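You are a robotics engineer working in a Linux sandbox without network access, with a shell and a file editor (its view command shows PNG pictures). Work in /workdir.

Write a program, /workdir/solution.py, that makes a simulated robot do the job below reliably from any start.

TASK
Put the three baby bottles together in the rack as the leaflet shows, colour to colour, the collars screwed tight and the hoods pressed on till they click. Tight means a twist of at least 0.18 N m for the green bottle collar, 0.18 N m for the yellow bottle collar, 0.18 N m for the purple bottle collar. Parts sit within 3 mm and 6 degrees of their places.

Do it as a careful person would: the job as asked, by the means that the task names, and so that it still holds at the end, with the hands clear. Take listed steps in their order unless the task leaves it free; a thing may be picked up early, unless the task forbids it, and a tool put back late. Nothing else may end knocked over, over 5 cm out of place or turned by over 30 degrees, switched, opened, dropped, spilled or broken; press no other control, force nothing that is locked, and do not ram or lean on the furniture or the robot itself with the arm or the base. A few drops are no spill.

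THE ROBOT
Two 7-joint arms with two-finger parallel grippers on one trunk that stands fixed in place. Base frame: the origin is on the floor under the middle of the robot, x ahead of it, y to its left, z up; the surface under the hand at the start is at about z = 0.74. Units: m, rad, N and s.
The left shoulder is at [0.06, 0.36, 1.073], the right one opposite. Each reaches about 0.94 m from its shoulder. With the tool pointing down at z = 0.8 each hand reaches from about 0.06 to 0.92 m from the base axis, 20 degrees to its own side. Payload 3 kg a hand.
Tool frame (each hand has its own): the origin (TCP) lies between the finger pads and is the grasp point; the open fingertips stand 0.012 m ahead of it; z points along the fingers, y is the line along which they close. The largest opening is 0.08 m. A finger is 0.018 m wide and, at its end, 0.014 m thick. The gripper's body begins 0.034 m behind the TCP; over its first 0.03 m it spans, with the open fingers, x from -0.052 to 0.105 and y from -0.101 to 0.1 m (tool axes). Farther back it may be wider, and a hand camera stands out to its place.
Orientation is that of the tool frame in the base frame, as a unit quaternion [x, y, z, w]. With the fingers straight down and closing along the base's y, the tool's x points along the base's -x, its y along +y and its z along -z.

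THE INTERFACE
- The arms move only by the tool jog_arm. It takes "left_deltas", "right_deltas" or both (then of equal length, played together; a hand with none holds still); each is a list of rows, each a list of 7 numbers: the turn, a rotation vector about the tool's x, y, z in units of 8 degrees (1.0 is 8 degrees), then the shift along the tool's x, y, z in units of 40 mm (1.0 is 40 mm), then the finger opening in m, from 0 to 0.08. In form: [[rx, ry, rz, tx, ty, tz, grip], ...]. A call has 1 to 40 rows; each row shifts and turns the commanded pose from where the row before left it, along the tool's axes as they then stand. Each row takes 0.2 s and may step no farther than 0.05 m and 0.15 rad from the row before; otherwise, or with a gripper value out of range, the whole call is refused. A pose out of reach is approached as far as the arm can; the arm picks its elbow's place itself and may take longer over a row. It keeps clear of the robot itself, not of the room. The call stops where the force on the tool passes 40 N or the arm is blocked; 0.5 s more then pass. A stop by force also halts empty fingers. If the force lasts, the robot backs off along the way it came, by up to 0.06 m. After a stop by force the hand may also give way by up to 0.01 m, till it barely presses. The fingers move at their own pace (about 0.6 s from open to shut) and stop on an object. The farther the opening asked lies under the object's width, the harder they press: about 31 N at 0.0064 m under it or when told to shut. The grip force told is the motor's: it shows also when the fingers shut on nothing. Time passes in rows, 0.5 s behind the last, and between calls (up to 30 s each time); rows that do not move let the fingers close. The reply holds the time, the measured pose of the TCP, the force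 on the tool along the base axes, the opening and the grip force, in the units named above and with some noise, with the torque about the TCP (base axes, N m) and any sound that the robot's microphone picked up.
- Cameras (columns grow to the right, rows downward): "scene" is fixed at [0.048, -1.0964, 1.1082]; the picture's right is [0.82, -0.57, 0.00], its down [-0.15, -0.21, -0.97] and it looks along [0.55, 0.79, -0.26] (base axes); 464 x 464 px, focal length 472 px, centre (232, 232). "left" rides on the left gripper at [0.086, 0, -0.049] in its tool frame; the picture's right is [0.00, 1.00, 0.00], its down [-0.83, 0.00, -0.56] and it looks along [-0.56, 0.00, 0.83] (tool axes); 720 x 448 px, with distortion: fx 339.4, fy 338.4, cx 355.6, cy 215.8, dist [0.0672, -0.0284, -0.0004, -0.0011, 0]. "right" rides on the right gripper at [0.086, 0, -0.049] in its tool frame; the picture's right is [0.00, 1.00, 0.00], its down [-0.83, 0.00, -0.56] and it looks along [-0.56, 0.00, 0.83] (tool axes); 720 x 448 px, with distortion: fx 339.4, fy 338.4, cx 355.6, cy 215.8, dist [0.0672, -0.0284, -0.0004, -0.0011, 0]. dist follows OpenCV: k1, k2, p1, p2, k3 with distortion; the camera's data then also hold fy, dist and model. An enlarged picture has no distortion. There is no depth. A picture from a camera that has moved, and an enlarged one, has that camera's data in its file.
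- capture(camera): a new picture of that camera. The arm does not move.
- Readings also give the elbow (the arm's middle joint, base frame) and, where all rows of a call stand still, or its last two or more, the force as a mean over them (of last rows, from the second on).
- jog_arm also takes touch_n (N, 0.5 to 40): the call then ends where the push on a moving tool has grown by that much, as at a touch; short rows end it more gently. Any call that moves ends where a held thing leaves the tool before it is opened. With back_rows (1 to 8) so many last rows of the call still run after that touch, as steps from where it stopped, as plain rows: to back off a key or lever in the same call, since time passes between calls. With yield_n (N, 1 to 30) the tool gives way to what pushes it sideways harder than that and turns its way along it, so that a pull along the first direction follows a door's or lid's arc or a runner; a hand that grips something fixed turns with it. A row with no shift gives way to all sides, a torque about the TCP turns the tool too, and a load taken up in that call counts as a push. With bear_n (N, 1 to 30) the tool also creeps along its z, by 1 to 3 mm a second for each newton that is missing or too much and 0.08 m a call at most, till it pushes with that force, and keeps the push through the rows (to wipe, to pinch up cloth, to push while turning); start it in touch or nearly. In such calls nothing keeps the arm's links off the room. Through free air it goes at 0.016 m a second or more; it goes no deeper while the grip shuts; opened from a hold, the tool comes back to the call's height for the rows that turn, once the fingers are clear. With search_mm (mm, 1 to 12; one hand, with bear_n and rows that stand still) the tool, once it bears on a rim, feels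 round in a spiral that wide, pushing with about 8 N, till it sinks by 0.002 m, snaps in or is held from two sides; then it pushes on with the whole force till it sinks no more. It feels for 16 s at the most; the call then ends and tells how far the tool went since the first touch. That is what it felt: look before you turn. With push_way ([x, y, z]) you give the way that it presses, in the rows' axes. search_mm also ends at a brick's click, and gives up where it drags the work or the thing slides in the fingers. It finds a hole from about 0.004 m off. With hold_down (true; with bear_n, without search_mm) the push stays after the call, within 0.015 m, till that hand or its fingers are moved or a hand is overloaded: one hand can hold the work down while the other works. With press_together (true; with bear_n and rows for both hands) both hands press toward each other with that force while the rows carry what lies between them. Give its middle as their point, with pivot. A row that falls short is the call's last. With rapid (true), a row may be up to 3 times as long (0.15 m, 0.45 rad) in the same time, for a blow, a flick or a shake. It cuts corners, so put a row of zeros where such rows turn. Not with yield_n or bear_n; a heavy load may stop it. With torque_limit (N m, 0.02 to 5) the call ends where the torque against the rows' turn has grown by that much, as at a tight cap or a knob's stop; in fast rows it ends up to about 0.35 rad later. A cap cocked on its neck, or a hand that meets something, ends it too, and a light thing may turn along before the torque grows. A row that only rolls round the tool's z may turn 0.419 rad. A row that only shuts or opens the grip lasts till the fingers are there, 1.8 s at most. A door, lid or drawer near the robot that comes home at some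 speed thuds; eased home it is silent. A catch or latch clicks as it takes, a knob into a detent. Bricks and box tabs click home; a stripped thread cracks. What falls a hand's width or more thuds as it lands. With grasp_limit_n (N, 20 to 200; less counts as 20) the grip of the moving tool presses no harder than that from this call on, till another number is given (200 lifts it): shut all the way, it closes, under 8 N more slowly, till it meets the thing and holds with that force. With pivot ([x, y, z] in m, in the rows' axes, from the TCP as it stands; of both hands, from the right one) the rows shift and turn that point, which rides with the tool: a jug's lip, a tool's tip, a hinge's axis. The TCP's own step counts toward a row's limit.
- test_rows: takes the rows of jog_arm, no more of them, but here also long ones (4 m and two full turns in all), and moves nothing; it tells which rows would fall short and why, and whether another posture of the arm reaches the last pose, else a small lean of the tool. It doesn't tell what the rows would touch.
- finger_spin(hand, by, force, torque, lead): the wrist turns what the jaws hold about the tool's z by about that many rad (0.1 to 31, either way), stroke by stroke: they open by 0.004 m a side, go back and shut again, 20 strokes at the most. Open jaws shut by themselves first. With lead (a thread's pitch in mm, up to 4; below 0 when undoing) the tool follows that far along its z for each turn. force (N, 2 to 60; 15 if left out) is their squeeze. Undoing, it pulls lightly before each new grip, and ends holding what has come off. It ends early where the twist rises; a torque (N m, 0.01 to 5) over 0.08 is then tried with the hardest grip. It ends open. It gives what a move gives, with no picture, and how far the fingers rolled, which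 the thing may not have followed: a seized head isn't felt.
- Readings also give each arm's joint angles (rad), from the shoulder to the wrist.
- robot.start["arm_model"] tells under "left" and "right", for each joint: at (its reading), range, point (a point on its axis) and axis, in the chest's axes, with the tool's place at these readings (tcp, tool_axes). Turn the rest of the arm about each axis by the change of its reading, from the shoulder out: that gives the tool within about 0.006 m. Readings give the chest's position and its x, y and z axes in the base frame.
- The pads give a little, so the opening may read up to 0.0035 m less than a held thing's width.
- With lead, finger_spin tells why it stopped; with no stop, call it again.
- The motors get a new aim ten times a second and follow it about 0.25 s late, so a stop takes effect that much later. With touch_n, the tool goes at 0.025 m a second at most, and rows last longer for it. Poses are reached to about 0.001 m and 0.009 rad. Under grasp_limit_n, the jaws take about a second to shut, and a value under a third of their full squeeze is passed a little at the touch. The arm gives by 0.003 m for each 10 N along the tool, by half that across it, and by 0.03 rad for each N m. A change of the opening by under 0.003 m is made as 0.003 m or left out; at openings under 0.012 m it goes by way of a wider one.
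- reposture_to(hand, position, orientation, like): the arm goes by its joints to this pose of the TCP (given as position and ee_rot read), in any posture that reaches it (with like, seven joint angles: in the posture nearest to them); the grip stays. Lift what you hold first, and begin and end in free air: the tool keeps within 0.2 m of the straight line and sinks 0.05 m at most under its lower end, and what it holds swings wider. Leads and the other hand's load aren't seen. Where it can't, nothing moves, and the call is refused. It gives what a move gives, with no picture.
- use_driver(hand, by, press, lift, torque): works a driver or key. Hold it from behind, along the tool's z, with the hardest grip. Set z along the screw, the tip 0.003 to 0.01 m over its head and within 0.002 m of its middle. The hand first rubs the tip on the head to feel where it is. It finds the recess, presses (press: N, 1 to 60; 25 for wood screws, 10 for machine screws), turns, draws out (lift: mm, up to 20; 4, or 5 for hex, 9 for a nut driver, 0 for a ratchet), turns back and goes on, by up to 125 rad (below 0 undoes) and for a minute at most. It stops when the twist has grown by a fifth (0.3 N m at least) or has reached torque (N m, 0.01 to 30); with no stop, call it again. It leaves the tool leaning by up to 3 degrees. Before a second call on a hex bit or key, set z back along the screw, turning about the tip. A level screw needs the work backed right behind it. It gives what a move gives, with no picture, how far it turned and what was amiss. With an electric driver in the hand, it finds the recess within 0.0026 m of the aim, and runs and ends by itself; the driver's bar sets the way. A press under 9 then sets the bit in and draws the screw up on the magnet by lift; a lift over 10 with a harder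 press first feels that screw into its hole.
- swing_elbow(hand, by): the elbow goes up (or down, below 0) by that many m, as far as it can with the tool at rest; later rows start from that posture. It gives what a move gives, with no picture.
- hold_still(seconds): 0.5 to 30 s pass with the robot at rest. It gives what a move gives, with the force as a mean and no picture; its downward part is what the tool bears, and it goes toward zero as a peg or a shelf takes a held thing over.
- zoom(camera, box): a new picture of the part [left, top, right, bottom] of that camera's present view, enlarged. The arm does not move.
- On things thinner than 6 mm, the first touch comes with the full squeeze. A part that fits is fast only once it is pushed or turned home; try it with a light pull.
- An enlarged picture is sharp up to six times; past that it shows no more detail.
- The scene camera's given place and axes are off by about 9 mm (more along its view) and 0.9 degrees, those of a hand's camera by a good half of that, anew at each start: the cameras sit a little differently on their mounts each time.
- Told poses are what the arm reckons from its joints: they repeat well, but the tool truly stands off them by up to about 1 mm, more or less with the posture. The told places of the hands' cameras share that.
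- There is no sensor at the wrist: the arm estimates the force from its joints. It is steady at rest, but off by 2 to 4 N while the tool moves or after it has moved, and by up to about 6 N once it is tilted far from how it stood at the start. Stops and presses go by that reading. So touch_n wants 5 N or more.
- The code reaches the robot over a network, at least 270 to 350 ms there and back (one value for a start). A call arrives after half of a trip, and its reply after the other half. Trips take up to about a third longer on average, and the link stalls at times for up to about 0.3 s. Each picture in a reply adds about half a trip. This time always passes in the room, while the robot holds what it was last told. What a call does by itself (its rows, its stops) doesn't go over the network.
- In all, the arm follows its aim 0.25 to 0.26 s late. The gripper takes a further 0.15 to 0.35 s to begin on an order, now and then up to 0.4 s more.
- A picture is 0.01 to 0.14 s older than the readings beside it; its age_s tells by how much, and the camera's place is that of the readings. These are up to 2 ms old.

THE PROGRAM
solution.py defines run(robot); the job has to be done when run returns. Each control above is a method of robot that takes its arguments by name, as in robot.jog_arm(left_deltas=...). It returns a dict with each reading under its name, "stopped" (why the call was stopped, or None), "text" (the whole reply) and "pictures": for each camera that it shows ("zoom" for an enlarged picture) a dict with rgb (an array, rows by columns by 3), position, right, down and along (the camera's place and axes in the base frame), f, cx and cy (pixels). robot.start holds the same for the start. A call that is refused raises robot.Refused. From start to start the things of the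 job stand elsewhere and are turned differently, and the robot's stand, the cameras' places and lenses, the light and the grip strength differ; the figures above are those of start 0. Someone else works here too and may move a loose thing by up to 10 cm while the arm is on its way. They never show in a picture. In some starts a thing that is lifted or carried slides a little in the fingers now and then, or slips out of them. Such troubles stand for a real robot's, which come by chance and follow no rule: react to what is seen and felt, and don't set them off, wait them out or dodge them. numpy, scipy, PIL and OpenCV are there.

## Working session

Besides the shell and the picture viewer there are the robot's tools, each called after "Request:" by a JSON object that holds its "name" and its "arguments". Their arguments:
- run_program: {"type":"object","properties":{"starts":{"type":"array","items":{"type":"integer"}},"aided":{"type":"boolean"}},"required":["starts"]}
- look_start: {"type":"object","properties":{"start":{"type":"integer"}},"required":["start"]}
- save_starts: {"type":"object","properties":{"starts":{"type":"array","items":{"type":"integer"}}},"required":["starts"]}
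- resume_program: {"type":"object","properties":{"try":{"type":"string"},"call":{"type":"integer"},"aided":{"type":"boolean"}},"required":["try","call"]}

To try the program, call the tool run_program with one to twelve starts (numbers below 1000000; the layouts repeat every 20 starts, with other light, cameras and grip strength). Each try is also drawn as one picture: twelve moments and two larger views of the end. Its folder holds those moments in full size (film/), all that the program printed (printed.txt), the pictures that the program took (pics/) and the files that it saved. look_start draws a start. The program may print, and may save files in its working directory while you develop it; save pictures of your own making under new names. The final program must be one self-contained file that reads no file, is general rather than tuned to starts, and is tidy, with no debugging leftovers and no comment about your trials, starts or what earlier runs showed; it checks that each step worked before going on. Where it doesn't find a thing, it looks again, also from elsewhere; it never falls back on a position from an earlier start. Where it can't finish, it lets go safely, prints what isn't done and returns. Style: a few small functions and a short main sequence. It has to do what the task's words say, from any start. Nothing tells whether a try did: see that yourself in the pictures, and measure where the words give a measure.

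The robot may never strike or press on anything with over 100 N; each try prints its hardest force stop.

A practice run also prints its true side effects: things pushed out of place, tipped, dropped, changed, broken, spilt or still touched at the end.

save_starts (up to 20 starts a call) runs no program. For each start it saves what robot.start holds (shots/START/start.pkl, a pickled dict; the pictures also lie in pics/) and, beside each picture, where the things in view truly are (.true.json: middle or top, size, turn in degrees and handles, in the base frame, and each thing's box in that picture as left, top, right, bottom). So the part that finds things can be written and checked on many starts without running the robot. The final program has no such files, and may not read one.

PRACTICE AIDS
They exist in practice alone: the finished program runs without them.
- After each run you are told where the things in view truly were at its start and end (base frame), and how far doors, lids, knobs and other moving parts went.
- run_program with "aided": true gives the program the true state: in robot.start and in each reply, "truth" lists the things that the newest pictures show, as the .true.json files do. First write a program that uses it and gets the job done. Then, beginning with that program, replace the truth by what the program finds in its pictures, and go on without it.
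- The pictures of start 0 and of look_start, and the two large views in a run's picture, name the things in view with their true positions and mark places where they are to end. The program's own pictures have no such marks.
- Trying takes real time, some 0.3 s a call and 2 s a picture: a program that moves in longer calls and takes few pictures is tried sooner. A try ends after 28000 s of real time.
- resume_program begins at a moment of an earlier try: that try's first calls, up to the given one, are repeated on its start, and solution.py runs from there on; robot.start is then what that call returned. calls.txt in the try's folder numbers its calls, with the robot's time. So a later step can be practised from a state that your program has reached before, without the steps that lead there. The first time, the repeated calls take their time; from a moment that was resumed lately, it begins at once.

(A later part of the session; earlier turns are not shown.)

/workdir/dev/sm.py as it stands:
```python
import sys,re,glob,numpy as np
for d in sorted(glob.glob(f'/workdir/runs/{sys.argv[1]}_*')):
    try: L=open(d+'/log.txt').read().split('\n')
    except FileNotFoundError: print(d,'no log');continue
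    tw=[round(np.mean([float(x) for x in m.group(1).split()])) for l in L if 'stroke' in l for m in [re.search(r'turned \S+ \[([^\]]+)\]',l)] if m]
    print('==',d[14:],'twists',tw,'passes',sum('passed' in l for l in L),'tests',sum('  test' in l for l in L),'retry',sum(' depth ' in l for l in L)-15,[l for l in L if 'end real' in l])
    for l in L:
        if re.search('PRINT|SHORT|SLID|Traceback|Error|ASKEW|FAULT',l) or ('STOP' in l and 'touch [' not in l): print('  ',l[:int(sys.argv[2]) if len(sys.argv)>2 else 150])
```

Request:
{"name": "run_program", "arguments": {"starts": [160,161,163,165,169,171,172,173,176,178]}}

```text
start 160: the program ran to its end; ended at 1500 s after 900 calls; force stops 0; side effects: none; picture: runs/054_start160/film.png
truly, at the start (base frame, m): green banded baby bottle middle [0.663, 0.317, 0.799], turned 114.0 degrees; green handle ring middle [0.586, 0.069, 0.765], turned 171.0 degrees; vent straw middle [0.346, -0.535, 0.752], turned -177.0 degrees; bottle teat middle [0.445, -0.115, 0.759], turned 170.0 degrees; yellow banded baby bottle middle [0.787, 0.221, 0.799], turned 149.0 degrees; yellow handle ring middle [0.404, 0.239, 0.765], turned 3.0 degrees; vent straw middle [0.734, -0.488, 0.752], turned 50.0 degrees; bottle teat middle [0.359, -0.359, 0.759], turned -69.0 degrees; purple banded baby bottle middle [0.45, 0.024, 0.799], turned -173.0 degrees; purple handle ring middle [0.41, 0.13, 0.765], turned -25.0 degrees; vent straw middle [0.437, -0.444, 0.752], turned 165.0 degrees; bottle teat middle [0.48, -0.278, 0.759], turned 55.0 degrees; green bottle collar middle [0.358, -0.093, 0.75], turned 122.0 degrees; green bottle hood middle [0.635, -0.678, 0.764], turned 49.0 degrees; yellow bottle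 collar middle [0.606, 0.181, 0.75], turned 172.0 degrees; yellow bottle hood middle [0.464, -0.561, 0.764], turned 70.0 degrees
truly, at the end (base frame, m): green banded baby bottle middle [0.592, -0.075, 0.807], turned -86.0 degrees; green handle ring middle [0.593, -0.075, 0.827], turned 90.0 degrees; vent straw middle [0.593, -0.2, 0.83], turned 109.0 degrees; bottle teat middle [0.592, -0.2, 0.887], turned 128.0 degrees; yellow banded baby bottle middle [0.592, -0.199, 0.807], turned 136.0 degrees; yellow handle ring middle [0.592, -0.199, 0.827], turned 92.0 degrees; vent straw middle [0.592, -0.324, 0.83], turned -45.0 degrees; purple banded baby bottle middle [0.592, -0.324, 0.807], turned -29.0 degrees; purple handle ring middle [0.592, -0.324, 0.827], turned -88.0 degrees; vent straw middle [0.592, -0.075, 0.83], turned -160.0 degrees; bottle teat middle [0.592, -0.075, 0.887], turned -131.0 degrees; green bottle collar middle [0.592, -0.075, 0.862], turned 86.0 degrees; green bottle hood middle [0.592, -0.075, 0.888], turned 75.0 degrees; yellow bottle collar middle [0.592, -0.199, 0.862], turned -18.0 degrees; yellow bottle hood middle [0.592, -0.199, 0.888], turned 102.0 degrees; purple bottle collar middle [0.592, -0.324, 0.862], turned -78.0 degrees

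start 161: the program ran to its end; ended at 1625 s after 933 calls; force stops 1, the hardest at 40 N; side effects: none; picture: runs/054_start161/film.png
truly, at the start (base frame, m): green banded baby bottle middle [0.547, 0.135, 0.799], turned -55.0 degrees; green handle ring middle [0.461, -0.048, 0.765], turned 106.0 degrees; vent straw middle [0.373, -0.646, 0.752], turned -159.0 degrees; bottle teat middle [0.368, 0.073, 0.759], turned 45.0 degrees; yellow banded baby bottle middle [0.718, 0.256, 0.799], turned 34.0 degrees; yellow handle ring middle [0.425, 0.152, 0.765], turned 171.0 degrees; vent straw middle [0.416, -0.373, 0.752], turned 58.0 degrees; bottle teat middle [0.531, -0.428, 0.759], turned 163.0 degrees; purple banded baby bottle middle [0.752, 0.063, 0.799], turned 119.0 degrees; purple handle ring middle [0.56, 0.263, 0.765], turned -168.0 degrees; vent straw middle [0.52, -0.535, 0.752], turned -170.0 degrees; bottle teat middle [0.414, -0.31, 0.759], turned 18.0 degrees; green bottle collar middle [0.381, -0.5, 0.75], turned 37.0 degrees; green bottle hood middle [0.384, -0.233, 0.764], turned -43.0 degrees; yellow bottle collar middle [0.363, -0.149, 0.75], turned -131.0 degrees; yellow bottle hood middle [0.583, -0.68, 0.764], turned 146.0 degrees
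truly, at the end (base frame, m): green banded baby bottle middle [0.592, -0.073, 0.807], turned 92.0 degrees; green handle ring middle [0.592, -0.074, 0.827], turned -89.0 degrees; vent straw middle [0.593, -0.198, 0.83], turned -133.0 degrees; yellow banded baby bottle middle [0.593, -0.198, 0.807], turned -150.0 degrees; yellow handle ring middle [0.594, -0.199, 0.827], turned 90.0 degrees; vent straw middle [0.593, -0.074, 0.83], turned -83.0 degrees; purple banded baby bottle middle [0.591, -0.322, 0.807], turned 33.0 degrees; purple handle ring middle [0.591, -0.323, 0.827], turned 91.0 degrees; vent straw middle [0.591, -0.323, 0.83], turned -46.0 degrees; green bottle collar middle [0.592, -0.073, 0.862], turned 119.0 degrees; green bottle hood middle [0.592, -0.073, 0.888], turned -15.0 degrees; yellow bottle collar middle [0.593, -0.198, 0.862], turned -173.0 degrees; yellow bottle hood middle [0.593, -0.198, 0.888], turned 176.0 degrees; purple bottle collar middle [0.591, -0.322, 0.862], turned -89.0 degrees; purple bottle hood middle [0.591, -0.322, 0.888], turned 36.0 degrees; drying stand middle [0.615, -0.51, 0.76], turned -90.0 degrees
Trouble: the jaws didn't get hold of the purple collar

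start 163: the program ran to its end; ended at 1648 s after 999 calls; force stops 2, the hardest at 48 N; side effects: none; picture: runs/054_start163/film.png
truly, at the start (base frame, m): green banded baby bottle middle [0.596, 0.122, 0.799], turned 49.0 degrees; green handle ring middle [0.471, 0.035, 0.765], turned 4.0 degrees; vent straw middle [0.486, -0.455, 0.752], turned 81.0 degrees; bottle teat middle [0.444, -0.358, 0.759], turned -74.0 degrees; yellow banded baby bottle middle [0.592, 0.265, 0.799], turned 21.0 degrees; yellow handle ring middle [0.415, 0.207, 0.765], turned 0.0 degrees; vent straw middle [0.408, -0.465, 0.752], turned -178.0 degrees; bottle teat middle [0.355, -0.013, 0.759], turned 129.0 degrees; purple banded baby bottle middle [0.489, 0.301, 0.799], turned -42.0 degrees; purple handle ring middle [0.374, 0.136, 0.765], turned 1.0 degrees; vent straw middle [0.552, -0.649, 0.752], turned 50.0 degrees; bottle teat middle [0.38, -0.208, 0.759], turned 5.0 degrees; green bottle collar middle [0.487, -0.229, 0.75], turned -139.0 degrees; green bottle hood middle [0.721, -0.552, 0.764], turned -13.0 degrees; yellow bottle collar middle [0.484, -0.05, 0.75], turned -130.0 degrees; yellow bottle hood middle [0.694, -0.469, 0.764], turned 77.0 degrees
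truly, at the end (base frame, m): green banded baby bottle middle [0.596, -0.074, 0.807], turned 137.0 degrees; green handle ring middle [0.596, -0.075, 0.827], turned -89.0 degrees; vent straw middle [0.593, -0.324, 0.83], turned -31.0 degrees; yellow banded baby bottle middle [0.594, -0.199, 0.807], turned -166.0 degrees; yellow handle ring middle [0.594, -0.199, 0.827], turned 91.0 degrees; vent straw middle [0.595, -0.199, 0.83], turned 125.0 degrees; purple banded baby bottle middle [0.593, -0.323, 0.807], turned 78.0 degrees; purple handle ring middle [0.592, -0.323, 0.827], turned -90.0 degrees; vent straw middle [0.597, -0.074, 0.83], turned -113.0 degrees; green bottle collar middle [0.596, -0.074, 0.862], turned 0.0 degrees; green bottle hood middle [0.596, -0.074, 0.888], turned 15.0 degrees; yellow bottle collar middle [0.594, -0.199, 0.862], turned -140.0 degrees; yellow bottle hood middle [0.594, -0.199, 0.888], turned 62.0 degrees; purple bottle collar middle [0.593, -0.323, 0.862], turned 172.0 degrees; purple bottle hood middle [0.593, -0.323, 0.888], turned 127.0 degrees; drying stand middle [0.615, -0.51, 0.76], turned -90.0 degrees

start 165: the program ran to its end; ended at 1657 s after 1031 calls; force stops 0; side effects: none; picture: runs/054_start165/film.png
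truly, at the start (base frame, m): green banded baby bottle middle [0.667, 0.236, 0.799], turned -157.0 degrees; green handle ring middle [0.516, 0.133, 0.765], turned -171.0 degrees; vent straw middle [0.818, -0.385, 0.752], turned -102.0 degrees; bottle teat middle [0.541, 0.019, 0.759], turned 72.0 degrees; yellow banded baby bottle middle [0.845, 0.292, 0.799], turned -19.0 degrees; yellow handle ring middle [0.559, 0.361, 0.765], turned -11.0 degrees; vent straw middle [0.522, -0.274, 0.752], turned 111.0 degrees; bottle teat middle [0.513, -0.119, 0.759], turned 180.0 degrees; purple banded baby bottle middle [0.688, 0.331, 0.799], turned 84.0 degrees; purple handle ring middle [0.43, 0.242, 0.765], turned -105.0 degrees; vent straw middle [0.566, -0.404, 0.752], turned -140.0 degrees; bottle teat middle [0.505, -0.182, 0.759], turned 88.0 degrees; green bottle collar middle [0.419, -0.199, 0.75], turned -169.0 degrees; green bottle hood middle [0.441, -0.308, 0.764], turned -86.0 degrees; yellow bottle collar middle [0.393, 0.034, 0.75], turned -169.0 degrees; yellow bottle hood middle [0.458, -0.525, 0.764], turned -86.0 degrees
truly, at the end (base frame, m): green banded baby bottle middle [0.642, 0.078, 0.807], turned -36.0 degrees; green handle ring middle [0.643, 0.077, 0.827], turned 91.0 degrees; vent straw middle [0.643, -0.172, 0.83], turned -115.0 degrees; bottle teat middle [0.643, 0.078, 0.887], turned -120.0 degrees; yellow banded baby bottle middle [0.644, -0.049, 0.807], turned 135.0 degrees; yellow handle ring middle [0.643, -0.049, 0.827], turned -88.0 degrees; vent straw middle [0.643, 0.078, 0.83], turned -102.0 degrees; bottle teat middle [0.643, -0.172, 0.887], turned -26.0 degrees; purple banded baby bottle middle [0.643, -0.173, 0.807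], turned -155.0 degrees; purple handle ring middle [0.643, -0.173, 0.827], turned 90.0 degrees; vent straw middle [0.644, -0.05, 0.83], turned 171.0 degrees; green bottle collar middle [0.642, 0.078, 0.862], turned 152.0 degrees; green bottle hood middle [0.642, 0.078, 0.888], turned -135.0 degrees; yellow bottle collar middle [0.644, -0.049, 0.862], turned 147.0 degrees; yellow bottle hood middle [0.644, -0.049, 0.888], turned -55.0 degrees; purple bottle collar middle [0.643, -0.173, 0.862], turned -53.0 degrees
Trouble: the purple hood left the fingers

start 169: the program ran to its end; ended at 1626 s after 978 calls; force stops 2, the hardest at 44 N; side effects: none; picture: runs/054_start169/film.png
truly, at the start (base frame, m): green banded baby bottle middle [0.846, 0.136, 0.799], turned 159.0 degrees; green handle ring middle [0.602, 0.035, 0.765], turned -2.0 degrees; vent straw middle [0.539, -0.614, 0.752], turned -131.0 degrees; bottle teat middle [0.622, -0.064, 0.759], turned -92.0 degrees; yellow banded baby bottle middle [0.708, 0.031, 0.799], turned -21.0 degrees; yellow handle ring middle [0.602, 0.186, 0.765], turned 177.0 degrees; vent straw middle [0.839, -0.659, 0.752], turned -98.0 degrees; bottle teat middle [0.494, -0.2, 0.759], turned -101.0 degrees; purple banded baby bottle middle [0.752, 0.126, 0.799], turned 147.0 degrees; purple handle ring middle [0.671, 0.313, 0.765], turned -173.0 degrees; vent straw middle [0.662, -0.55, 0.752], turned 26.0 degrees; bottle teat middle [0.497, -0.517, 0.759], turned -89.0 degrees; green bottle collar middle [0.524, -0.405, 0.75], turned -161.0 degrees; green bottle hood middle [0.63, -0.325, 0.764], turned 25.0 degrees; yellow bottle collar middle [0.501, 0.124, 0.75], turned 25.0 degrees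; yellow bottle hood middle [0.807, -0.505, 0.764], turned 53.0 degrees
truly, at the end (base frame, m): green banded baby bottle middle [0.744, -0.073, 0.807], turned -160.0 degrees; green handle ring middle [0.743, -0.073, 0.827], turned 91.0 degrees; vent straw middle [0.744, -0.199, 0.83], turned -150.0 degrees; bottle teat middle [0.744, -0.073, 0.887], turned -94.0 degrees; yellow banded baby bottle middle [0.744, -0.199, 0.807], turned 71.0 degrees; yellow handle ring middle [0.743, -0.199, 0.827], turned 90.0 degrees; vent straw middle [0.744, -0.072, 0.83], turned -149.0 degrees; bottle teat middle [0.743, -0.323, 0.887], turned -21.0 degrees; purple banded baby bottle middle [0.743, -0.323, 0.807], turned -51.0 degrees; purple handle ring middle [0.743, -0.322, 0.827], turned 91.0 degrees; vent straw middle [0.743, -0.323, 0.83], turned -53.0 degrees; green bottle collar middle [0.744, -0.073, 0.862], turned 44.0 degrees; green bottle hood middle [0.744, -0.073, 0.888], turned 15.0 degrees; yellow bottle collar middle [0.744, -0.199, 0.862], turned 29.0 degrees; yellow bottle hood middle [0.744, -0.199, 0.888], turned 80.0 degrees; purple bottle collar middle [0.743, -0.323, 0.862], turned 85.0 degrees

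start 171: the program ran to its end; ended at 1682 s after 997 calls; force stops 0; side effects: none; picture: runs/054_start171/film.png
truly, at the start (base frame, m): green banded baby bottle middle [0.714, 0.215, 0.799], turned 113.0 degrees; green handle ring middle [0.477, 0.094, 0.765], turned 110.0 degrees; vent straw middle [0.453, -0.321, 0.752], turned 90.0 degrees; bottle teat middle [0.414, -0.009, 0.759], turned -41.0 degrees; yellow banded baby bottle middle [0.622, 0.123, 0.799], turned -34.0 degrees; yellow handle ring middle [0.636, 0.393, 0.765], turned -5.0 degrees; vent straw middle [0.688, -0.431, 0.776], turned -106.0 degrees; bottle teat middle [0.374, 0.074, 0.759], turned 113.0 degrees; purple banded baby bottle middle [0.619, 0.229, 0.799], turned -64.0 degrees; purple handle ring middle [0.491, 0.233, 0.765], turned 151.0 degrees; vent straw middle [0.434, -0.603, 0.752], turned -169.0 degrees; bottle teat middle [0.476, -0.224, 0.759], turned -63.0 degrees; green bottle collar middle [0.514, -0.393, 0.75], turned 7.0 degrees; green bottle hood middle [0.372, -0.414, 0.764], turned -32.0 degrees; yellow bottle collar middle [0.349, -0.335, 0.75], turned 85.0 degrees; yellow bottle hood middle [0.472, -0.477, 0.764], turned 20.0 degrees
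truly, at the end (base frame, m): green banded baby bottle middle [0.592, -0.023, 0.807], turned -112.0 degrees; green handle ring middle [0.592, -0.024, 0.827], turned -90.0 degrees; vent straw middle [0.593, -0.146, 0.83], turned -32.0 degrees; yellow banded baby bottle middle [0.592, -0.146, 0.807], turned 57.0 degrees; yellow handle ring middle [0.592, -0.147, 0.827], turned -90.0 degrees; vent straw middle [0.592, -0.023, 0.83], turned 8.0 degrees; purple banded baby bottle middle [0.593, -0.272, 0.807], turned 73.0 degrees; purple handle ring middle [0.592, -0.271, 0.827], turned 91.0 degrees; vent straw middle [0.592, -0.272, 0.83], turned -49.0 degrees; green bottle collar middle [0.592, -0.023, 0.862], turned 30.0 degrees; green bottle hood middle [0.592, -0.023, 0.888], turned -2.0 degrees; yellow bottle collar middle [0.592, -0.146, 0.862], turned 158.0 degrees; yellow bottle hood middle [0.592, -0.146, 0.888], turned 47.0 degrees; purple bottle collar middle [0.593, -0.272, 0.862], turned -13.0 degrees; purple bottle hood middle [0.593, -0.272, 0.888], turned 150.0 degrees
Trouble: the beige teat left the fingers
Trouble: the beige teat left the fingers

start 172: the program ran to its end; ended at 1618 s after 951 calls; force stops 0; side effects: none; picture: runs/054_start172/film.png
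truly, at the start (base frame, m): green banded baby bottle middle [0.595, 0.269, 0.799], turned 115.0 degrees; green handle ring middle [0.579, 0.093, 0.765], turned 0.0 degrees; vent straw middle [0.56, -0.672, 0.752], turned 125.0 degrees; bottle teat middle [0.462, 0.103, 0.759], turned -21.0 degrees; yellow banded baby bottle middle [0.698, 0.166, 0.799], turned -149.0 degrees; yellow handle ring middle [0.481, 0.316, 0.765], turned -158.0 degrees; vent straw middle [0.639, -0.498, 0.752], turned 180.0 degrees; bottle teat middle [0.557, -0.226, 0.759], turned -129.0 degrees; purple banded baby bottle middle [0.836, 0.283, 0.799], turned 152.0 degrees; purple handle ring middle [0.541, 0.181, 0.765], turned 7.0 degrees; vent straw middle [0.748, -0.616, 0.752], turned -129.0 degrees; bottle teat middle [0.437, -0.158, 0.759], turned 172.0 degrees; green bottle collar middle [0.487, -0.232, 0.75], turned -102.0 degrees; green bottle hood middle [0.57, -0.49, 0.764], turned 56.0 degrees; yellow bottle collar middle [0.591, 0.021, 0.75], turned -174.0 degrees; yellow bottle hood middle [0.501, -0.396, 0.764], turned 173.0 degrees
truly, at the end (base frame, m): green banded baby bottle middle [0.692, -0.024, 0.807], turned -66.0 degrees; green handle ring middle [0.691, -0.024, 0.827], turned -90.0 degrees; vent straw middle [0.692, -0.023, 0.83], turned -91.0 degrees; yellow banded baby bottle middle [0.693, -0.149, 0.807], turned 15.0 degrees; yellow handle ring middle [0.693, -0.149, 0.827], turned 90.0 degrees; vent straw middle [0.694, -0.149, 0.83], turned -156.0 degrees; bottle teat middle [0.692, -0.023, 0.887], turned 39.0 degrees; purple banded baby bottle middle [0.691, -0.274, 0.807], turned -78.0 degrees; purple handle ring middle [0.69, -0.274, 0.827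], turned -90.0 degrees; vent straw middle [0.691, -0.273, 0.83], turned -71.0 degrees; bottle teat middle [0.694, -0.149, 0.887], turned -36.0 degrees; green bottle collar middle [0.692, -0.024, 0.862], turned -137.0 degrees; green bottle hood middle [0.692, -0.024, 0.888], turned 86.0 degrees; yellow bottle collar middle [0.693, -0.149, 0.862], turned -143.0 degrees; yellow bottle hood middle [0.693, -0.149, 0.888], turned -159.0 degrees; purple bottle collar middle [0.691, -0.274, 0.862], turned 175.0 degrees
Trouble: the purple bottle left the fingers

start 173: the program ran to its end; ended at 1681 s after 1084 calls; force stops 0; side effects: none; picture: runs/054_start173/film.png
truly, at the start (base frame, m): green banded baby bottle middle [0.673, 0.321, 0.799], turned 126.0 degrees; green handle ring middle [0.496, 0.146, 0.765], turned 120.0 degrees; vent straw middle [0.434, -0.449, 0.752], turned -149.0 degrees; bottle teat middle [0.402, -0.107, 0.759], turned 138.0 degrees; yellow banded baby bottle middle [0.769, 0.17, 0.799], turned -69.0 degrees; yellow handle ring middle [0.532, 0.412, 0.765], turned -160.0 degrees; vent straw middle [0.771, -0.463, 0.752], turned 120.0 degrees; bottle teat middle [0.357, 0.004, 0.759], turned 52.0 degrees; purple banded baby bottle middle [0.781, 0.34, 0.799], turned 126.0 degrees; purple handle ring middle [0.468, 0.285, 0.765], turned 30.0 degrees; vent straw middle [0.524, -0.541, 0.752], turned 92.0 degrees; bottle teat middle [0.516, -0.294, 0.759], turned 66.0 degrees; green bottle collar middle [0.491, -0.142, 0.75], turned 65.0 degrees; green bottle hood middle [0.443, -0.225, 0.764], turned 37.0 degrees; yellow bottle collar middle [0.441, 0.015, 0.75], turned -22.0 degrees; yellow bottle hood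 middle [0.53, -0.419, 0.764], turned -91.0 degrees
truly, at the end (base frame, m): green banded baby bottle middle [0.642, 0.079, 0.807], turned -87.0 degrees; green handle ring middle [0.642, 0.079, 0.827], turned -90.0 degrees; vent straw middle [0.642, -0.172, 0.83], turned -103.0 degrees; bottle teat middle [0.642, -0.172, 0.887], turned -92.0 degrees; yellow banded baby bottle middle [0.643, -0.046, 0.807], turned 90.0 degrees; yellow handle ring middle [0.643, -0.047, 0.827], turned 92.0 degrees; vent straw middle [0.643, -0.046, 0.83], turned -75.0 degrees; bottle teat middle [0.643, -0.047, 0.887], turned -153.0 degrees; purple banded baby bottle middle [0.642, -0.171, 0.807], turned -87.0 degrees; purple handle ring middle [0.642, -0.172, 0.827], turned -90.0 degrees; bottle teat middle [0.643, 0.078, 0.887], turned -83.0 degrees; green bottle collar middle [0.642, 0.079, 0.862], turned 69.0 degrees; green bottle hood middle [0.642, 0.079, 0.888], turned 19.0 degrees; yellow bottle collar middle [0.643, -0.046, 0.862], turned 0.0 degrees; yellow bottle hood middle [0.643, -0.046, 0.888], turned -61.0 degrees; purple bottle collar middle [0.642, -0.171, 0.862], turned 101.0 degrees
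Trouble: the beige teat can't be brought to the rack in this hold
Trouble: the beige teat can't be brought to the rack in this hold
Trouble: the beige teat can't be brought to the rack in this hold
Trouble: the beige teat can't be brought to the rack in this hold

start 176: the program ran to its end; ended at 1385 s after 851 calls; force stops 1, the hardest at 40 N; side effects: none; picture: runs/054_start176/film.png
truly, at the start (base frame, m): green banded baby bottle middle [0.473, 0.351, 0.799], turned -61.0 degrees; green handle ring middle [0.372, -0.034, 0.765], turned 90.0 degrees; vent straw middle [0.781, -0.61, 0.752], turned -66.0 degrees; bottle teat middle [0.526, 0.178, 0.759], turned -18.0 degrees; yellow banded baby bottle middle [0.485, -0.264, 0.799], turned -107.0 degrees; yellow handle ring middle [0.398, 0.237, 0.765], turned 143.0 degrees; vent straw middle [0.37, -0.381, 0.752], turned 160.0 degrees; bottle teat middle [0.503, -0.554, 0.759], turned -161.0 degrees; purple banded baby bottle middle [0.592, 0.032, 0.799], turned -103.0 degrees; purple handle ring middle [0.415, 0.114, 0.765], turned -179.0 degrees; vent straw middle [0.478, -0.447, 0.752], turned -38.0 degrees; bottle teat middle [0.379, -0.148, 0.759], turned 108.0 degrees; green bottle collar middle [0.478, -0.359, 0.75], turned 154.0 degrees; green bottle hood middle [0.347, -0.471, 0.764], turned 176.0 degrees; yellow bottle collar middle [0.46, -0.146, 0.75], turned -125.0 degrees; yellow bottle hood middle [0.531, -0.641, 0.764], turned -38.0 degrees
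truly, at the end (base frame, m): green banded baby bottle middle [0.592, -0.075, 0.807], turned -54.0 degrees; green handle ring middle [0.593, -0.075, 0.827], turned -90.0 degrees; vent straw middle [0.594, -0.2, 0.83], turned 42.0 degrees; yellow banded baby bottle middle [0.594, -0.2, 0.807], turned 47.0 degrees; yellow handle ring middle [0.593, -0.2, 0.827], turned -91.0 degrees; vent straw middle [0.593, -0.075, 0.83], turned -100.0 degrees; bottle teat middle [0.595, -0.2, 0.887], turned 19.0 degrees; purple banded baby bottle middle [0.593, -0.326, 0.807], turned 7.0 degrees; purple handle ring middle [0.593, -0.326, 0.827], turned 89.0 degrees; vent straw middle [0.593, -0.326, 0.83], turned -23.0 degrees; bottle teat middle [0.592, -0.075, 0.887], turned -100.0 degrees; green bottle collar middle [0.592, -0.075, 0.862], turned 168.0 degrees; green bottle hood middle [0.592, -0.075, 0.888], turned -154.0 degrees; yellow bottle collar middle [0.594, -0.2, 0.862], turned -104.0 degrees; yellow bottle hood middle [0.594, -0.2, 0.888], turned -12.0 degrees; purple bottle collar middle [0.593, -0.326, 0.862], turned -137.0 degrees

start 178: the program ran to its end; ended at 1506 s after 921 calls; force stops 2, the hardest at 41 N; side effects: none; picture: runs/054_start178/film.png
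truly, at the start (base frame, m): green banded baby bottle middle [0.489, 0.188, 0.799], turned 155.0 degrees; green handle ring middle [0.371, 0.247, 0.765], turned -6.0 degrees; vent straw middle [0.673, -0.581, 0.752], turned -117.0 degrees; bottle teat middle [0.329, -0.183, 0.759], turned -23.0 degrees; yellow banded baby bottle middle [0.415, 0.071, 0.799], turned 12.0 degrees; yellow handle ring middle [0.362, -0.059, 0.765], turned -139.0 degrees; vent straw middle [0.483, -0.554, 0.752], turned -159.0 degrees; bottle teat middle [0.557, 0.073, 0.759], turned -92.0 degrees; purple banded baby bottle middle [0.643, 0.262, 0.799], turned -33.0 degrees; purple handle ring middle [0.294, 0.107, 0.765], turned 100.0 degrees; vent straw middle [0.497, -0.713, 0.752], turned -91.0 degrees; bottle teat middle [0.494, 0.043, 0.759], turned -179.0 degrees; green bottle collar middle [0.345, -0.541, 0.75], turned 37.0 degrees; green bottle hood middle [0.34, -0.632, 0.764], turned 77.0 degrees; yellow bottle collar middle [0.316, -0.406, 0.75], turned -44.0 degrees; yellow bottle hood middle [0.407, -0.386, 0.764], turned 169.0 degrees
truly, at the end (base frame, m): green banded baby bottle middle [0.542, -0.073, 0.807], turned -72.0 degrees; green handle ring middle [0.542, -0.073, 0.827], turned -90.0 degrees; vent straw middle [0.543, -0.198, 0.83], turned -144.0 degrees; bottle teat middle [0.543, -0.073, 0.887], turned 110.0 degrees; yellow banded baby bottle middle [0.542, -0.198, 0.807], turned 141.0 degrees; yellow handle ring middle [0.543, -0.198, 0.827], turned 90.0 degrees; vent straw middle [0.543, -0.324, 0.83], turned -1.0 degrees; bottle teat middle [0.543, -0.199, 0.887], turned 44.0 degrees; purple banded baby bottle middle [0.543, -0.323, 0.807], turned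 115.0 degrees; purple handle ring middle [0.543, -0.323, 0.827], turned -89.0 degrees; vent straw middle [0.542, -0.073, 0.83], turned 43.0 degrees; bottle teat middle [0.543, -0.324, 0.887], turned -50.0 degrees; green bottle collar middle [0.542, -0.073, 0.862], turned 169.0 degrees; green bottle hood middle [0.542, -0.073, 0.888], turned 105.0 degrees; yellow bottle collar middle [0.542, -0.198, 0.862], turned 13.0 degrees; yellow bottle hood middle [0.542, -0.198, 0.888], turned 116.0 degrees
Trouble: the purple bottle left the fingers
Trouble: the purple collar left the fingers
```

```bash
cd /workdir && python dev/sm.py 054 190
```

```text
== 054_start160 twists [34, 42, 36] passes 4 tests 0 retry 0 ['[900 1499s] end real 2346 cpu 28']
   [338 614s]   STOP stopped in row 1 (right hand): the held thing left the tool [] {'grasp_limit_n': 200} [0.4456, -0.1147, 0.7562] [-0.9, -0.6, 3.2] 0.021
   [359 650s]   STOP stopped in row 1 (right hand): the held thing left the tool [] {} [0.3597, -0.3589, 0.7557] [-0.8, -0.2, 0.6] 0.0189
== 054_start161 twists [38, 36, 38] passes 7 tests 0 retry 2 ['[933 1625s] end real 2403 cpu 34']
   [369 704s]   STOP stopped in row 1 (right hand): the held thing left the tool [] {} [0.5309, -0.4278, 0.7562] [-1.1, 0.8, 1.2] 0.0231
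   [529 971s]   STOP stopped in row 1 (right hand): the force on the tool passed its limit at 40 N (the readings are from after the stop) [] {} [0.5915, -0.0726, 0.876] [-1.3, 0.1, 5.0] 0.0422
   [709 1254s] PRINT Trouble: the jaws didn't get hold of the purple collar
== 054_start163 twists [18, 37, -8, 38, 32] passes 5 tests 2 retry 0 ['[999 1647s] end real 3082 cpu 37']
   [457 829s]   STOP stopped in row 1 (right hand): the force on the tool passed its limit at 48 N (the readings are from after the stop) [] {} [0.5934, -0.0733, 0.8767] [-1.1, -0.7, 3.3] 0.042
   [682 1155s]   STOP stopped in row 1 (right hand): the force on the tool passed its limit at 40 N (the readings are from after the stop) [] {} [0.5954, -0.2014, 0.8752] [-2.5, 0.4, 4.6] 0.041
== 054_start165 twists [40, 1, 37, 34] passes 7 tests 0 retry 0 ['[1031 1657s] end real 2817 cpu 33']
   [288 520s] grip SLID blue straw [ 1.5 -0.   2.8] lean -1.8 sup 0.97/1.00 pic 288  | before  [-14.8  50.2   0.1]
   [327 592s] grip SLID blue straw [ 1.4  0.  -0.7] lean 0.0 sup 0.93/1.00 pic 327  | before  [-0.3 39.8 -0.2]
   [981 1564s]   STOP stopped in row 6 (right hand): the held thing left the tool ['heard: thud'] {} [0.5377, -0.2728, 0.8974] [-0.7, -2.0, -1.0] 0.021
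   [981 1564s] PRINT Trouble: the purple hood left the fingers
== 054_start169 twists [44, 34, 32] passes 6 tests 9 retry 0 ['[978 1626s] end real 2930 cpu 30']
   [261 470s]   SHORT right goal [ 752.5  -94.6 1120. ] [-60.1 -50.3   0.4] at [ 750.1  -96.2 1113.8] [-60.4 -50.4   0.4] [-2.779, -1.152, 2.152, 0.478, 1.73, 2.073, 1.3] clock: 470.3 | left_po
   [313 567s] grip SLID blue straw [ 1.5  0.  -0.3] lean -0.4 sup 0.44/0.99 pic 313  | before  [29.9 45.   0.3]
   [523 919s]   STOP stopped in row 3 (right hand): the force on the tool passed its limit at 40 N (the readings are from after the stop) [] {} [0.7432, -0.0734, 0.8761] [-0.3, 0.1, 3.0] 0.0411
   [565 974s]   STOP stopped in row 1 (right hand): the force on the tool passed its limit at 44 N (the readings are from after the stop) [] {} [0.7482, -0.0778, 0.8775] [-1.3, -0.8, 4.0] 0.041
== 054_start171 twists [30, 48, 48] passes 7 tests 0 retry 1 ['[997 1682s] end real 2519 cpu 42']
   [233 440s] picked blue straw ASKEW right [ 649.5 -436.   813.9] [188.2   2.6  -0.5] slant 50 open 48 cost 1.2 w 11.0
   [239 457s] passed blue straw ASKEW right [ 513.3 -627.1  762.4] [-119.9  -30.     0.1] slant 50 open 48 cost 1.2 w 11.0
   [401 730s]   STOP stopped in row 8 (right hand): the held thing left the tool ['heard: thud'] {} [0.5114, -0.143, 0.8882] [-1.2, 1.4, -1.9] 0.0168
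   [401 730s] PRINT Trouble: the beige teat left the fingers
   [421 771s]   STOP stopped in row 15 (right hand): the held thing left the tool ['heard: thud'] {} [0.4562, -0.1258, 0.8871] [-0.6, 2.5, -0.3] 0.0162
   [421 771s] PRINT Trouble: the beige teat left the fingers
== 054_start172 twists [41, 40, 36] passes 5 tests 0 retry 2 ['[951 1617s] end real 2600 cpu 28']
   [121 248s] PRINT Trouble: the purple bottle left the fingers
   [245 461s] grip SLID blue straw [0.9 0.  4.7] lean 1.7 sup 0.71/1.00 pic 245  | before  [ 0.  39.9  0.1]
   [307 581s] grip SLID blue straw [-6.5 -0.   7. ] lean -12.9 sup 0.96/1.00 pic 307  | before  [-0.3 40.2 -0.1]
   [367 686s]   STOP stopped in row 1 (right hand): the held thing left the tool [] {} [0.4626, 0.1039, 0.7555] [0.5, -0.4, 1.6] 0.0194
== 054_start173 twists [37, 32, 44] passes 11 tests 61 retry 4 ['[1084 1681s] end real 2621 cpu 35']
   [247 444s] grip SLID blue straw [1.2 0.  3.6] lean 0.4 sup 0.67/1.00 pic 247  | before  [15.4 39.8 -0.1]
   [364 622s] PRINT Trouble: the beige teat can't be brought to the rack in this hold
   [396 652s] PRINT Trouble: the beige teat can't be brought to the rack in this hold
   [428 680s] PRINT Trouble: the beige teat can't be brought to the rack in this hold
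   [446 714s]   STOP stopped in row 1 (right hand): the held thing left the tool [] {} [0.3808, -0.1, 0.7556] [-0.3, 2.3, 1.0] 0.0196
   [464 740s]   STOP stopped in row 1 (right hand): the held thing left the tool [] {} [0.3567, 0.0048, 0.7561] [-0.4, -0.4, 0.6] 0.0211
   [481 744s] PRINT Trouble: the beige teat can't be brought to the rack in this hold
   [521 816s]   STOP stopped in row 1 (right hand): the held thing left the tool [] {} [0.3794, -0.0986, 0.7551] [-2.8, 1.9, -0.5] 0.0202
== 054_start176 twists [36, 42, 36] passes 3 tests 0 retry 0 ['[851 1385s] end real 2292 cpu 30']
   [460 792s]   STOP stopped in row 1 (right hand): the force on the tool passed its limit at 40 N (the readings are from after the stop) [] {} [0.5924, -0.0752, 0.8761] [-1.6, -1.6, 7.5] 0.041
== 054_start178 twists [33, 32, 40] passes 6 tests 0 retry 0 ['[921 1506s] end real 2418 cpu 31']
   [85 169s]   STOP stopped in row 6 (left hand): the held thing left the tool [] {} [0.4951, 0.1731, 0.8722] [-1.2, 2.2, 0.2] 0.015
   [85 169s] PRINT Trouble: the purple bottle left the fingers
   [193 346s] grip SLID blue straw [-0.8 -0.  -1.3] lean -0.3 sup 1.00/0.67 pic 193  | before  [ -0.1 -49.7  -0. ]
   [232 422s] grip SLID blue straw [ 2.   0.  -1.7] lean 5.6 sup 0.50/0.99 pic 232  | before  [-30.1  50.2  -0.1]
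   [332 590s]   STOP stopped in row 1 (right hand): the held thing left the tool [] {} [0.4943, 0.0432, 0.7561] [-0.2, -0.5, 0.8] 0.024
   [430 763s]   STOP stopped in row 4 (right hand): the force on the tool passed its limit at 40 N (the readings are from after the stop) [] {} [0.5411, -0.0733, 0.876] [-1.2, 0.2, 5.4] 0.041
   [682 1143s]   STOP stopped in row 10 (right hand): the held thing left the tool ['heard: thud'] {} [0.4575, -0.2173, 0.9056] [-0.2, -0.2, 0.2] 0.007
   [682 1143s] PRINT Trouble: the purple collar left the fingers
   [819 1355s]   STOP stopped in row 1 (right hand): the force on the tool passed its limit at 41 N (the readings are from after the stop) [] {} [0.5429, -0.3217, 0.8754] [-2.4, -1.8, 8.4] 0.04
```

View /workdir/runs/054_start173/film.png

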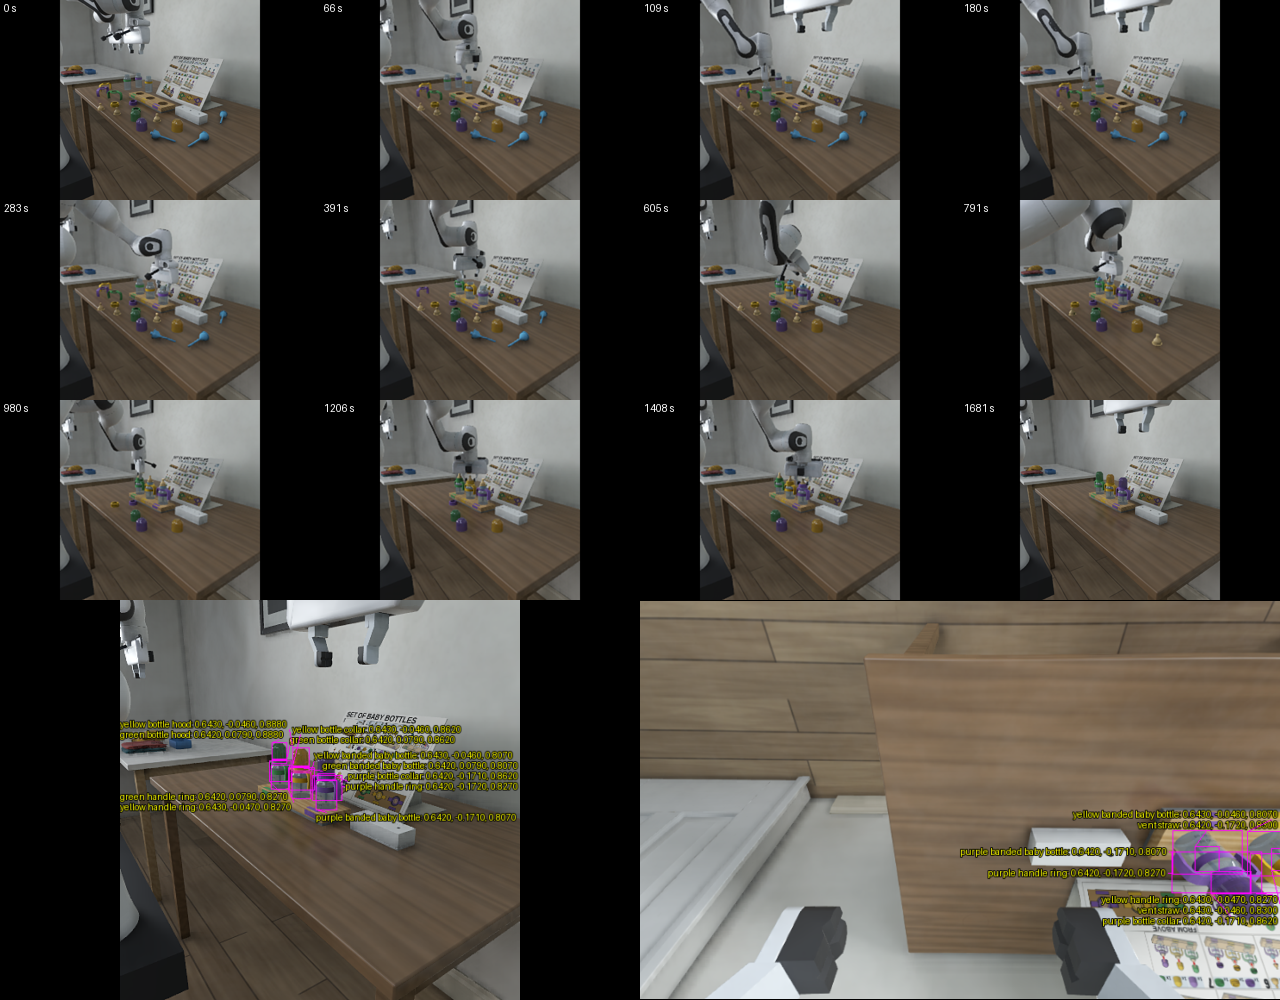

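```bash
cd /workdir && awk -F'[][ ]' '$2>=335 && $2<=530' runs/054_start173/log.txt | cut -c1-230 | awk '/  test/{n++; if(n%8!=1) next} {print}' | head -70
```

```text
[339 605s] inspect blue straw off [-1.   1.1  0. ] sup 0.38 seen 0.90 pic 339 
[340 605s] rise right [ 2.3 -0.6 -2.   2.3 -1.8  0.6  1.7] [ 621.9 -173.8  932.9]
[343 613s] follow beige teat [ 516.8 -293.6  759. ] sup 0.98 seen 0.99 pic 343 
[348 621s] picked beige teat  right [ 517.1 -293.7  755.6] [-30.   -0.3  -0.1] slant 0 open 52 cost 0.4 w 20.6
[350 622s]   test right hand would fall short: row 3, 4 (row 3: joint 1 at its end (1 is at the shoulder); short by 0.044 m and 0.052 rad; another posture of the arm reaches the last pose)
[358 622s]   test right hand would fall short: row 3, 4 (row 3: joint 1 at its end (1 is at the shoulder); short by 0.044 m and 0.0 rad; another posture of the arm reaches the last pose)
[364 622s] PRINT Trouble: the beige teat can't be brought to the rack in this hold
[367 634s]   STOP stopped in row 8 (right hand): touch [] {'touch_n': 6} [0.5203, -0.5399, 0.7556] [-1.5, 1.8, -0.9] 0.0206
[367 634s] passed beige teat  right [ 520.3 -539.9  755.6] [30.1 -0.1 -0.1] slant -0 open 52 cost 0.4 w 20.6
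[372 640s] follow beige teat [ 520.8 -539.1  759. ] sup 0.97 seen 0.99 pic 372 
[375 642s] follow beige teat [ 520.6 -539.2  759. ] sup 0.98 seen 0.99 pic 375 
[380 651s] picked beige teat  right [ 520.1 -539.1  756.5] [29.7  0.1  0.1] slant 0 open 52 cost 0.5 w 20.6
[383 652s]   test right hand would fall short: row 4, 5 (row 4: joint 1 at its end (1 is at the shoulder); short by 0.042 m and 0.017 rad; another posture of the arm reaches the last pose)
[391 652s]   test right hand would fall short: row 4, 5 (row 4: joint 1 at its end (1 is at the shoulder); short by 0.043 m and 0.035 rad; another posture of the arm reaches the last pose)
[396 652s] PRINT Trouble: the beige teat can't be brought to the rack in this hold
[399 661s]   STOP stopped in row 7 (right hand): touch [] {'touch_n': 6} [0.5201, -0.5399, 0.7565] [-1.3, 0.6, -1.2] 0.0206
[399 661s] passed beige teat  right [ 520.1 -539.9  756.5] [30.2  0.   0.1] slant 0 open 52 cost 0.5 w 20.6
[404 667s] follow beige teat [ 519.4 -539.7  759. ] sup 0.97 seen 0.99 pic 404 
[407 671s] follow beige teat [ 401.9 -106.1  759. ] sup 0.99 seen 0.99 pic 407 
[412 679s] picked beige teat  right [ 401.3 -106.   756.5] [-15.2   0.2   0.3] slant 0 open 52 cost 0.5 w 19.4
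[416 680s]   test right hand would fall short: row 2, 3 (row 2: joint 1 at its end (1 is at the shoulder); short by 0.048 m and 0.105 rad; another posture of the arm reaches the last pose)
[424 680s]   test right hand would fall short: row 2, 3 (row 2: joint 1 at its end (1 is at the shoulder); short by 0.051 m and 0.07 rad; another posture of the arm reaches the last pose)
[428 680s] PRINT Trouble: the beige teat can't be brought to the rack in this hold
[431 690s]   STOP stopped in row 8 (right hand): touch [] {'touch_n': 6} [0.3801, -0.1008, 0.7565] [-0.4, -0.1, -0.7] 0.0201
[431 690s] passed beige teat  right [ 380.1 -100.8  756.5] [-0.1  0.1  0. ] slant 0 open 52 cost 0.5 w 20.1
[436 696s] follow beige teat [ 381.4 -100.2  759. ] sup 0.99 seen 0.99 pic 436 
[437 696s] rise right [ 2.4 -0.7 -1.9  2.6 -1.2  0.7  1.5] [ 379.4 -101.6  812.5]
[442 707s] follow beige teat [ 381.2 -100.1  759. ] sup 0.98 seen 0.99 pic 442 
[446 714s]   STOP stopped in row 1 (right hand): the held thing left the tool [] {} [0.3808, -0.1, 0.7556] [-0.3, 2.3, 1.0] 0.0196
[447 716s] picked beige teat  right [ 380.9 -100.1  755.6] [0.1 0.5 0.1] slant 0 open 52 cost 0.4 w 20.1
[451 721s]   STOP stopped in row 7 (right hand): touch [] {'touch_n': 6} [0.3797, -0.1, 0.7556] [-1.3, 2.1, 0.7] 0.0201
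[451 721s] passed beige teat  right [ 379.7 -100.   755.6] [0.1 0.5 0.1] slant 0 open 52 cost 0.4 w 20.1
[456 727s] follow beige teat [379.6 -99.4 759. ] sup 0.99 seen 0.99 pic 456 
[457 727s] rise right [ 2.3 -0.9 -1.9  2.6 -1.4  0.9  1.6] [ 379.6 -100.2  811.3]
[460 733s] follow beige teat [357.2   4.9 759. ] sup 0.98 seen 0.99 pic 460 
[464 740s]   STOP stopped in row 1 (right hand): the held thing left the tool [] {} [0.3567, 0.0048, 0.7561] [-0.4, -0.4, 0.6] 0.0211
[465 742s] picked beige teat  right [356.7   4.8 756.1] [52.5  0.2  0.3] slant 0 open 52 cost 0.7 w 20.6
[470 744s]   test right hand would fall short: row 2, 3 (row 2: joint 1 at its end (1 is at the shoulder); short by 0.066 m and 0.017 rad; another posture of the arm reaches the last pose)
[478 744s]   test right hand would fall short: row 2, 3 (row 2: joint 1 at its end (1 is at the shoulder); short by 0.066 m and 0.209 rad; another posture of the arm reaches the last pose)
[481 744s] PRINT Trouble: the beige teat can't be brought to the rack in this hold
[485 756s]   STOP stopped in row 7 (right hand): touch [] {'touch_n': 6} [0.4994, -0.3402, 0.7558] [-0.9, 0.1, 0.0] 0.0206
[485 756s] passed beige teat  right [ 499.4 -340.2  755.8] [-29.9   0.2   0.1] slant 0 open 52 cost 0.7 w 20.6
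[490 762s] follow beige teat [ 499.9 -339.2  759. ] sup 0.98 seen 0.99 pic 490 
[493 765s] follow beige teat [ 500.1 -339.   759. ] sup 0.97 seen 0.99 pic 493 
[498 773s] picked beige teat  right [ 500.1 -339.8  755.4] [-37.6  -0.4  -0. ] slant 0 open 52 cost 0.4 w 20.6
[502 778s] aim blue straw off [-1.   0.7  0. ] sup 1.00 seen 0.75 pic 502  | load 
[505 782s] entry [-0.5  0.9 -3.9] F [-1.1  1.8  0.3]
[506 791s] depth [-0.3 -0.7  0.3] F [-1.9 -0.7  8.4]
[512 798s] inspect beige teat off [1.  1.3 0. ] sup 0.91 seen 0.99 pic 512 
[513 798s] rise right [ 2.7 -1.  -1.9  1.7 -1.   1.3  1. ] [640.6 -47.6 937.8]
[514 800s] unwind right [ 2.7 -0.9 -1.7  1.4 -0.8  1.6  0.9] [ 641.2  -47.8 1120.6]
[517 809s] follow beige teat [379.7 -98.6 759. ] sup 0.96 seen 0.99 pic 517 
[521 816s]   STOP stopped in row 1 (right hand): the held thing left the tool [] {} [0.3794, -0.0986, 0.7551] [-2.8, 1.9, -0.5] 0.0202
[522 818s] picked beige teat  right [379.4 -98.6 755.1] [67.3  0.2  0.1] slant 0 open 52 cost 0.4 w 20.7
[526 824s] aim blue straw off [-0.   0.9  0. ] sup 1.00 seen 0.79 pic 526  | load 
[529 828s] entry [-0.1 -0.3 -3.3] F [-2.5  0.7 -0.4]
[530 836s] depth [-0.4 -0.6  2.2] F [0.7 0.8 5.4]
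```

```bash
cd /workdir && ls runs/054_start165/film | tail -5; for s in 160 161 163 165 169 171 172 173 176 178; do echo -n "$s snaps: "; grep -c "snap" runs/054_start$s/log.txt; done; grep -h "heard" runs/054_start165/log.txt | cut -c1-200 | tail -8
```

```text
07_791s.png
08_980s.png
09_1208s.png
10_1411s.png
11_1657s.png
160 snaps: 3
161 snaps: 3
163 snaps: 3
165 snaps: 3
169 snaps: 3
171 snaps: 3
172 snaps: 3
173 snaps: 3
176 snaps: 3
178 snaps: 3
[940 1503s]   note None ['heard: snap'] {'bear_n': 22, 'grasp_limit_n': 22} [0.6431, 0.0781, 0.8829] [0.7, -4.9, 18.8] 0.0466
[964 1540s]   note None ['heard: snap'] {'bear_n': 22, 'grasp_limit_n': 22} [0.6448, -0.0493, 0.886] [-2.8, -4.5, 20.9] 0.0481
[981 1564s]   STOP stopped in row 6 (right hand): the held thing left the tool ['heard: thud'] {} [0.5377, -0.2728, 0.8974] [-0.7, -2.0, -1.0] 0.021
[1023 1645s]   note None ['heard: snap'] {'bear_n': 22, 'grasp_limit_n': 22} [0.6438, -0.1725, 0.8869] [-1.6, -3.8, 20.2] 0.0466
```

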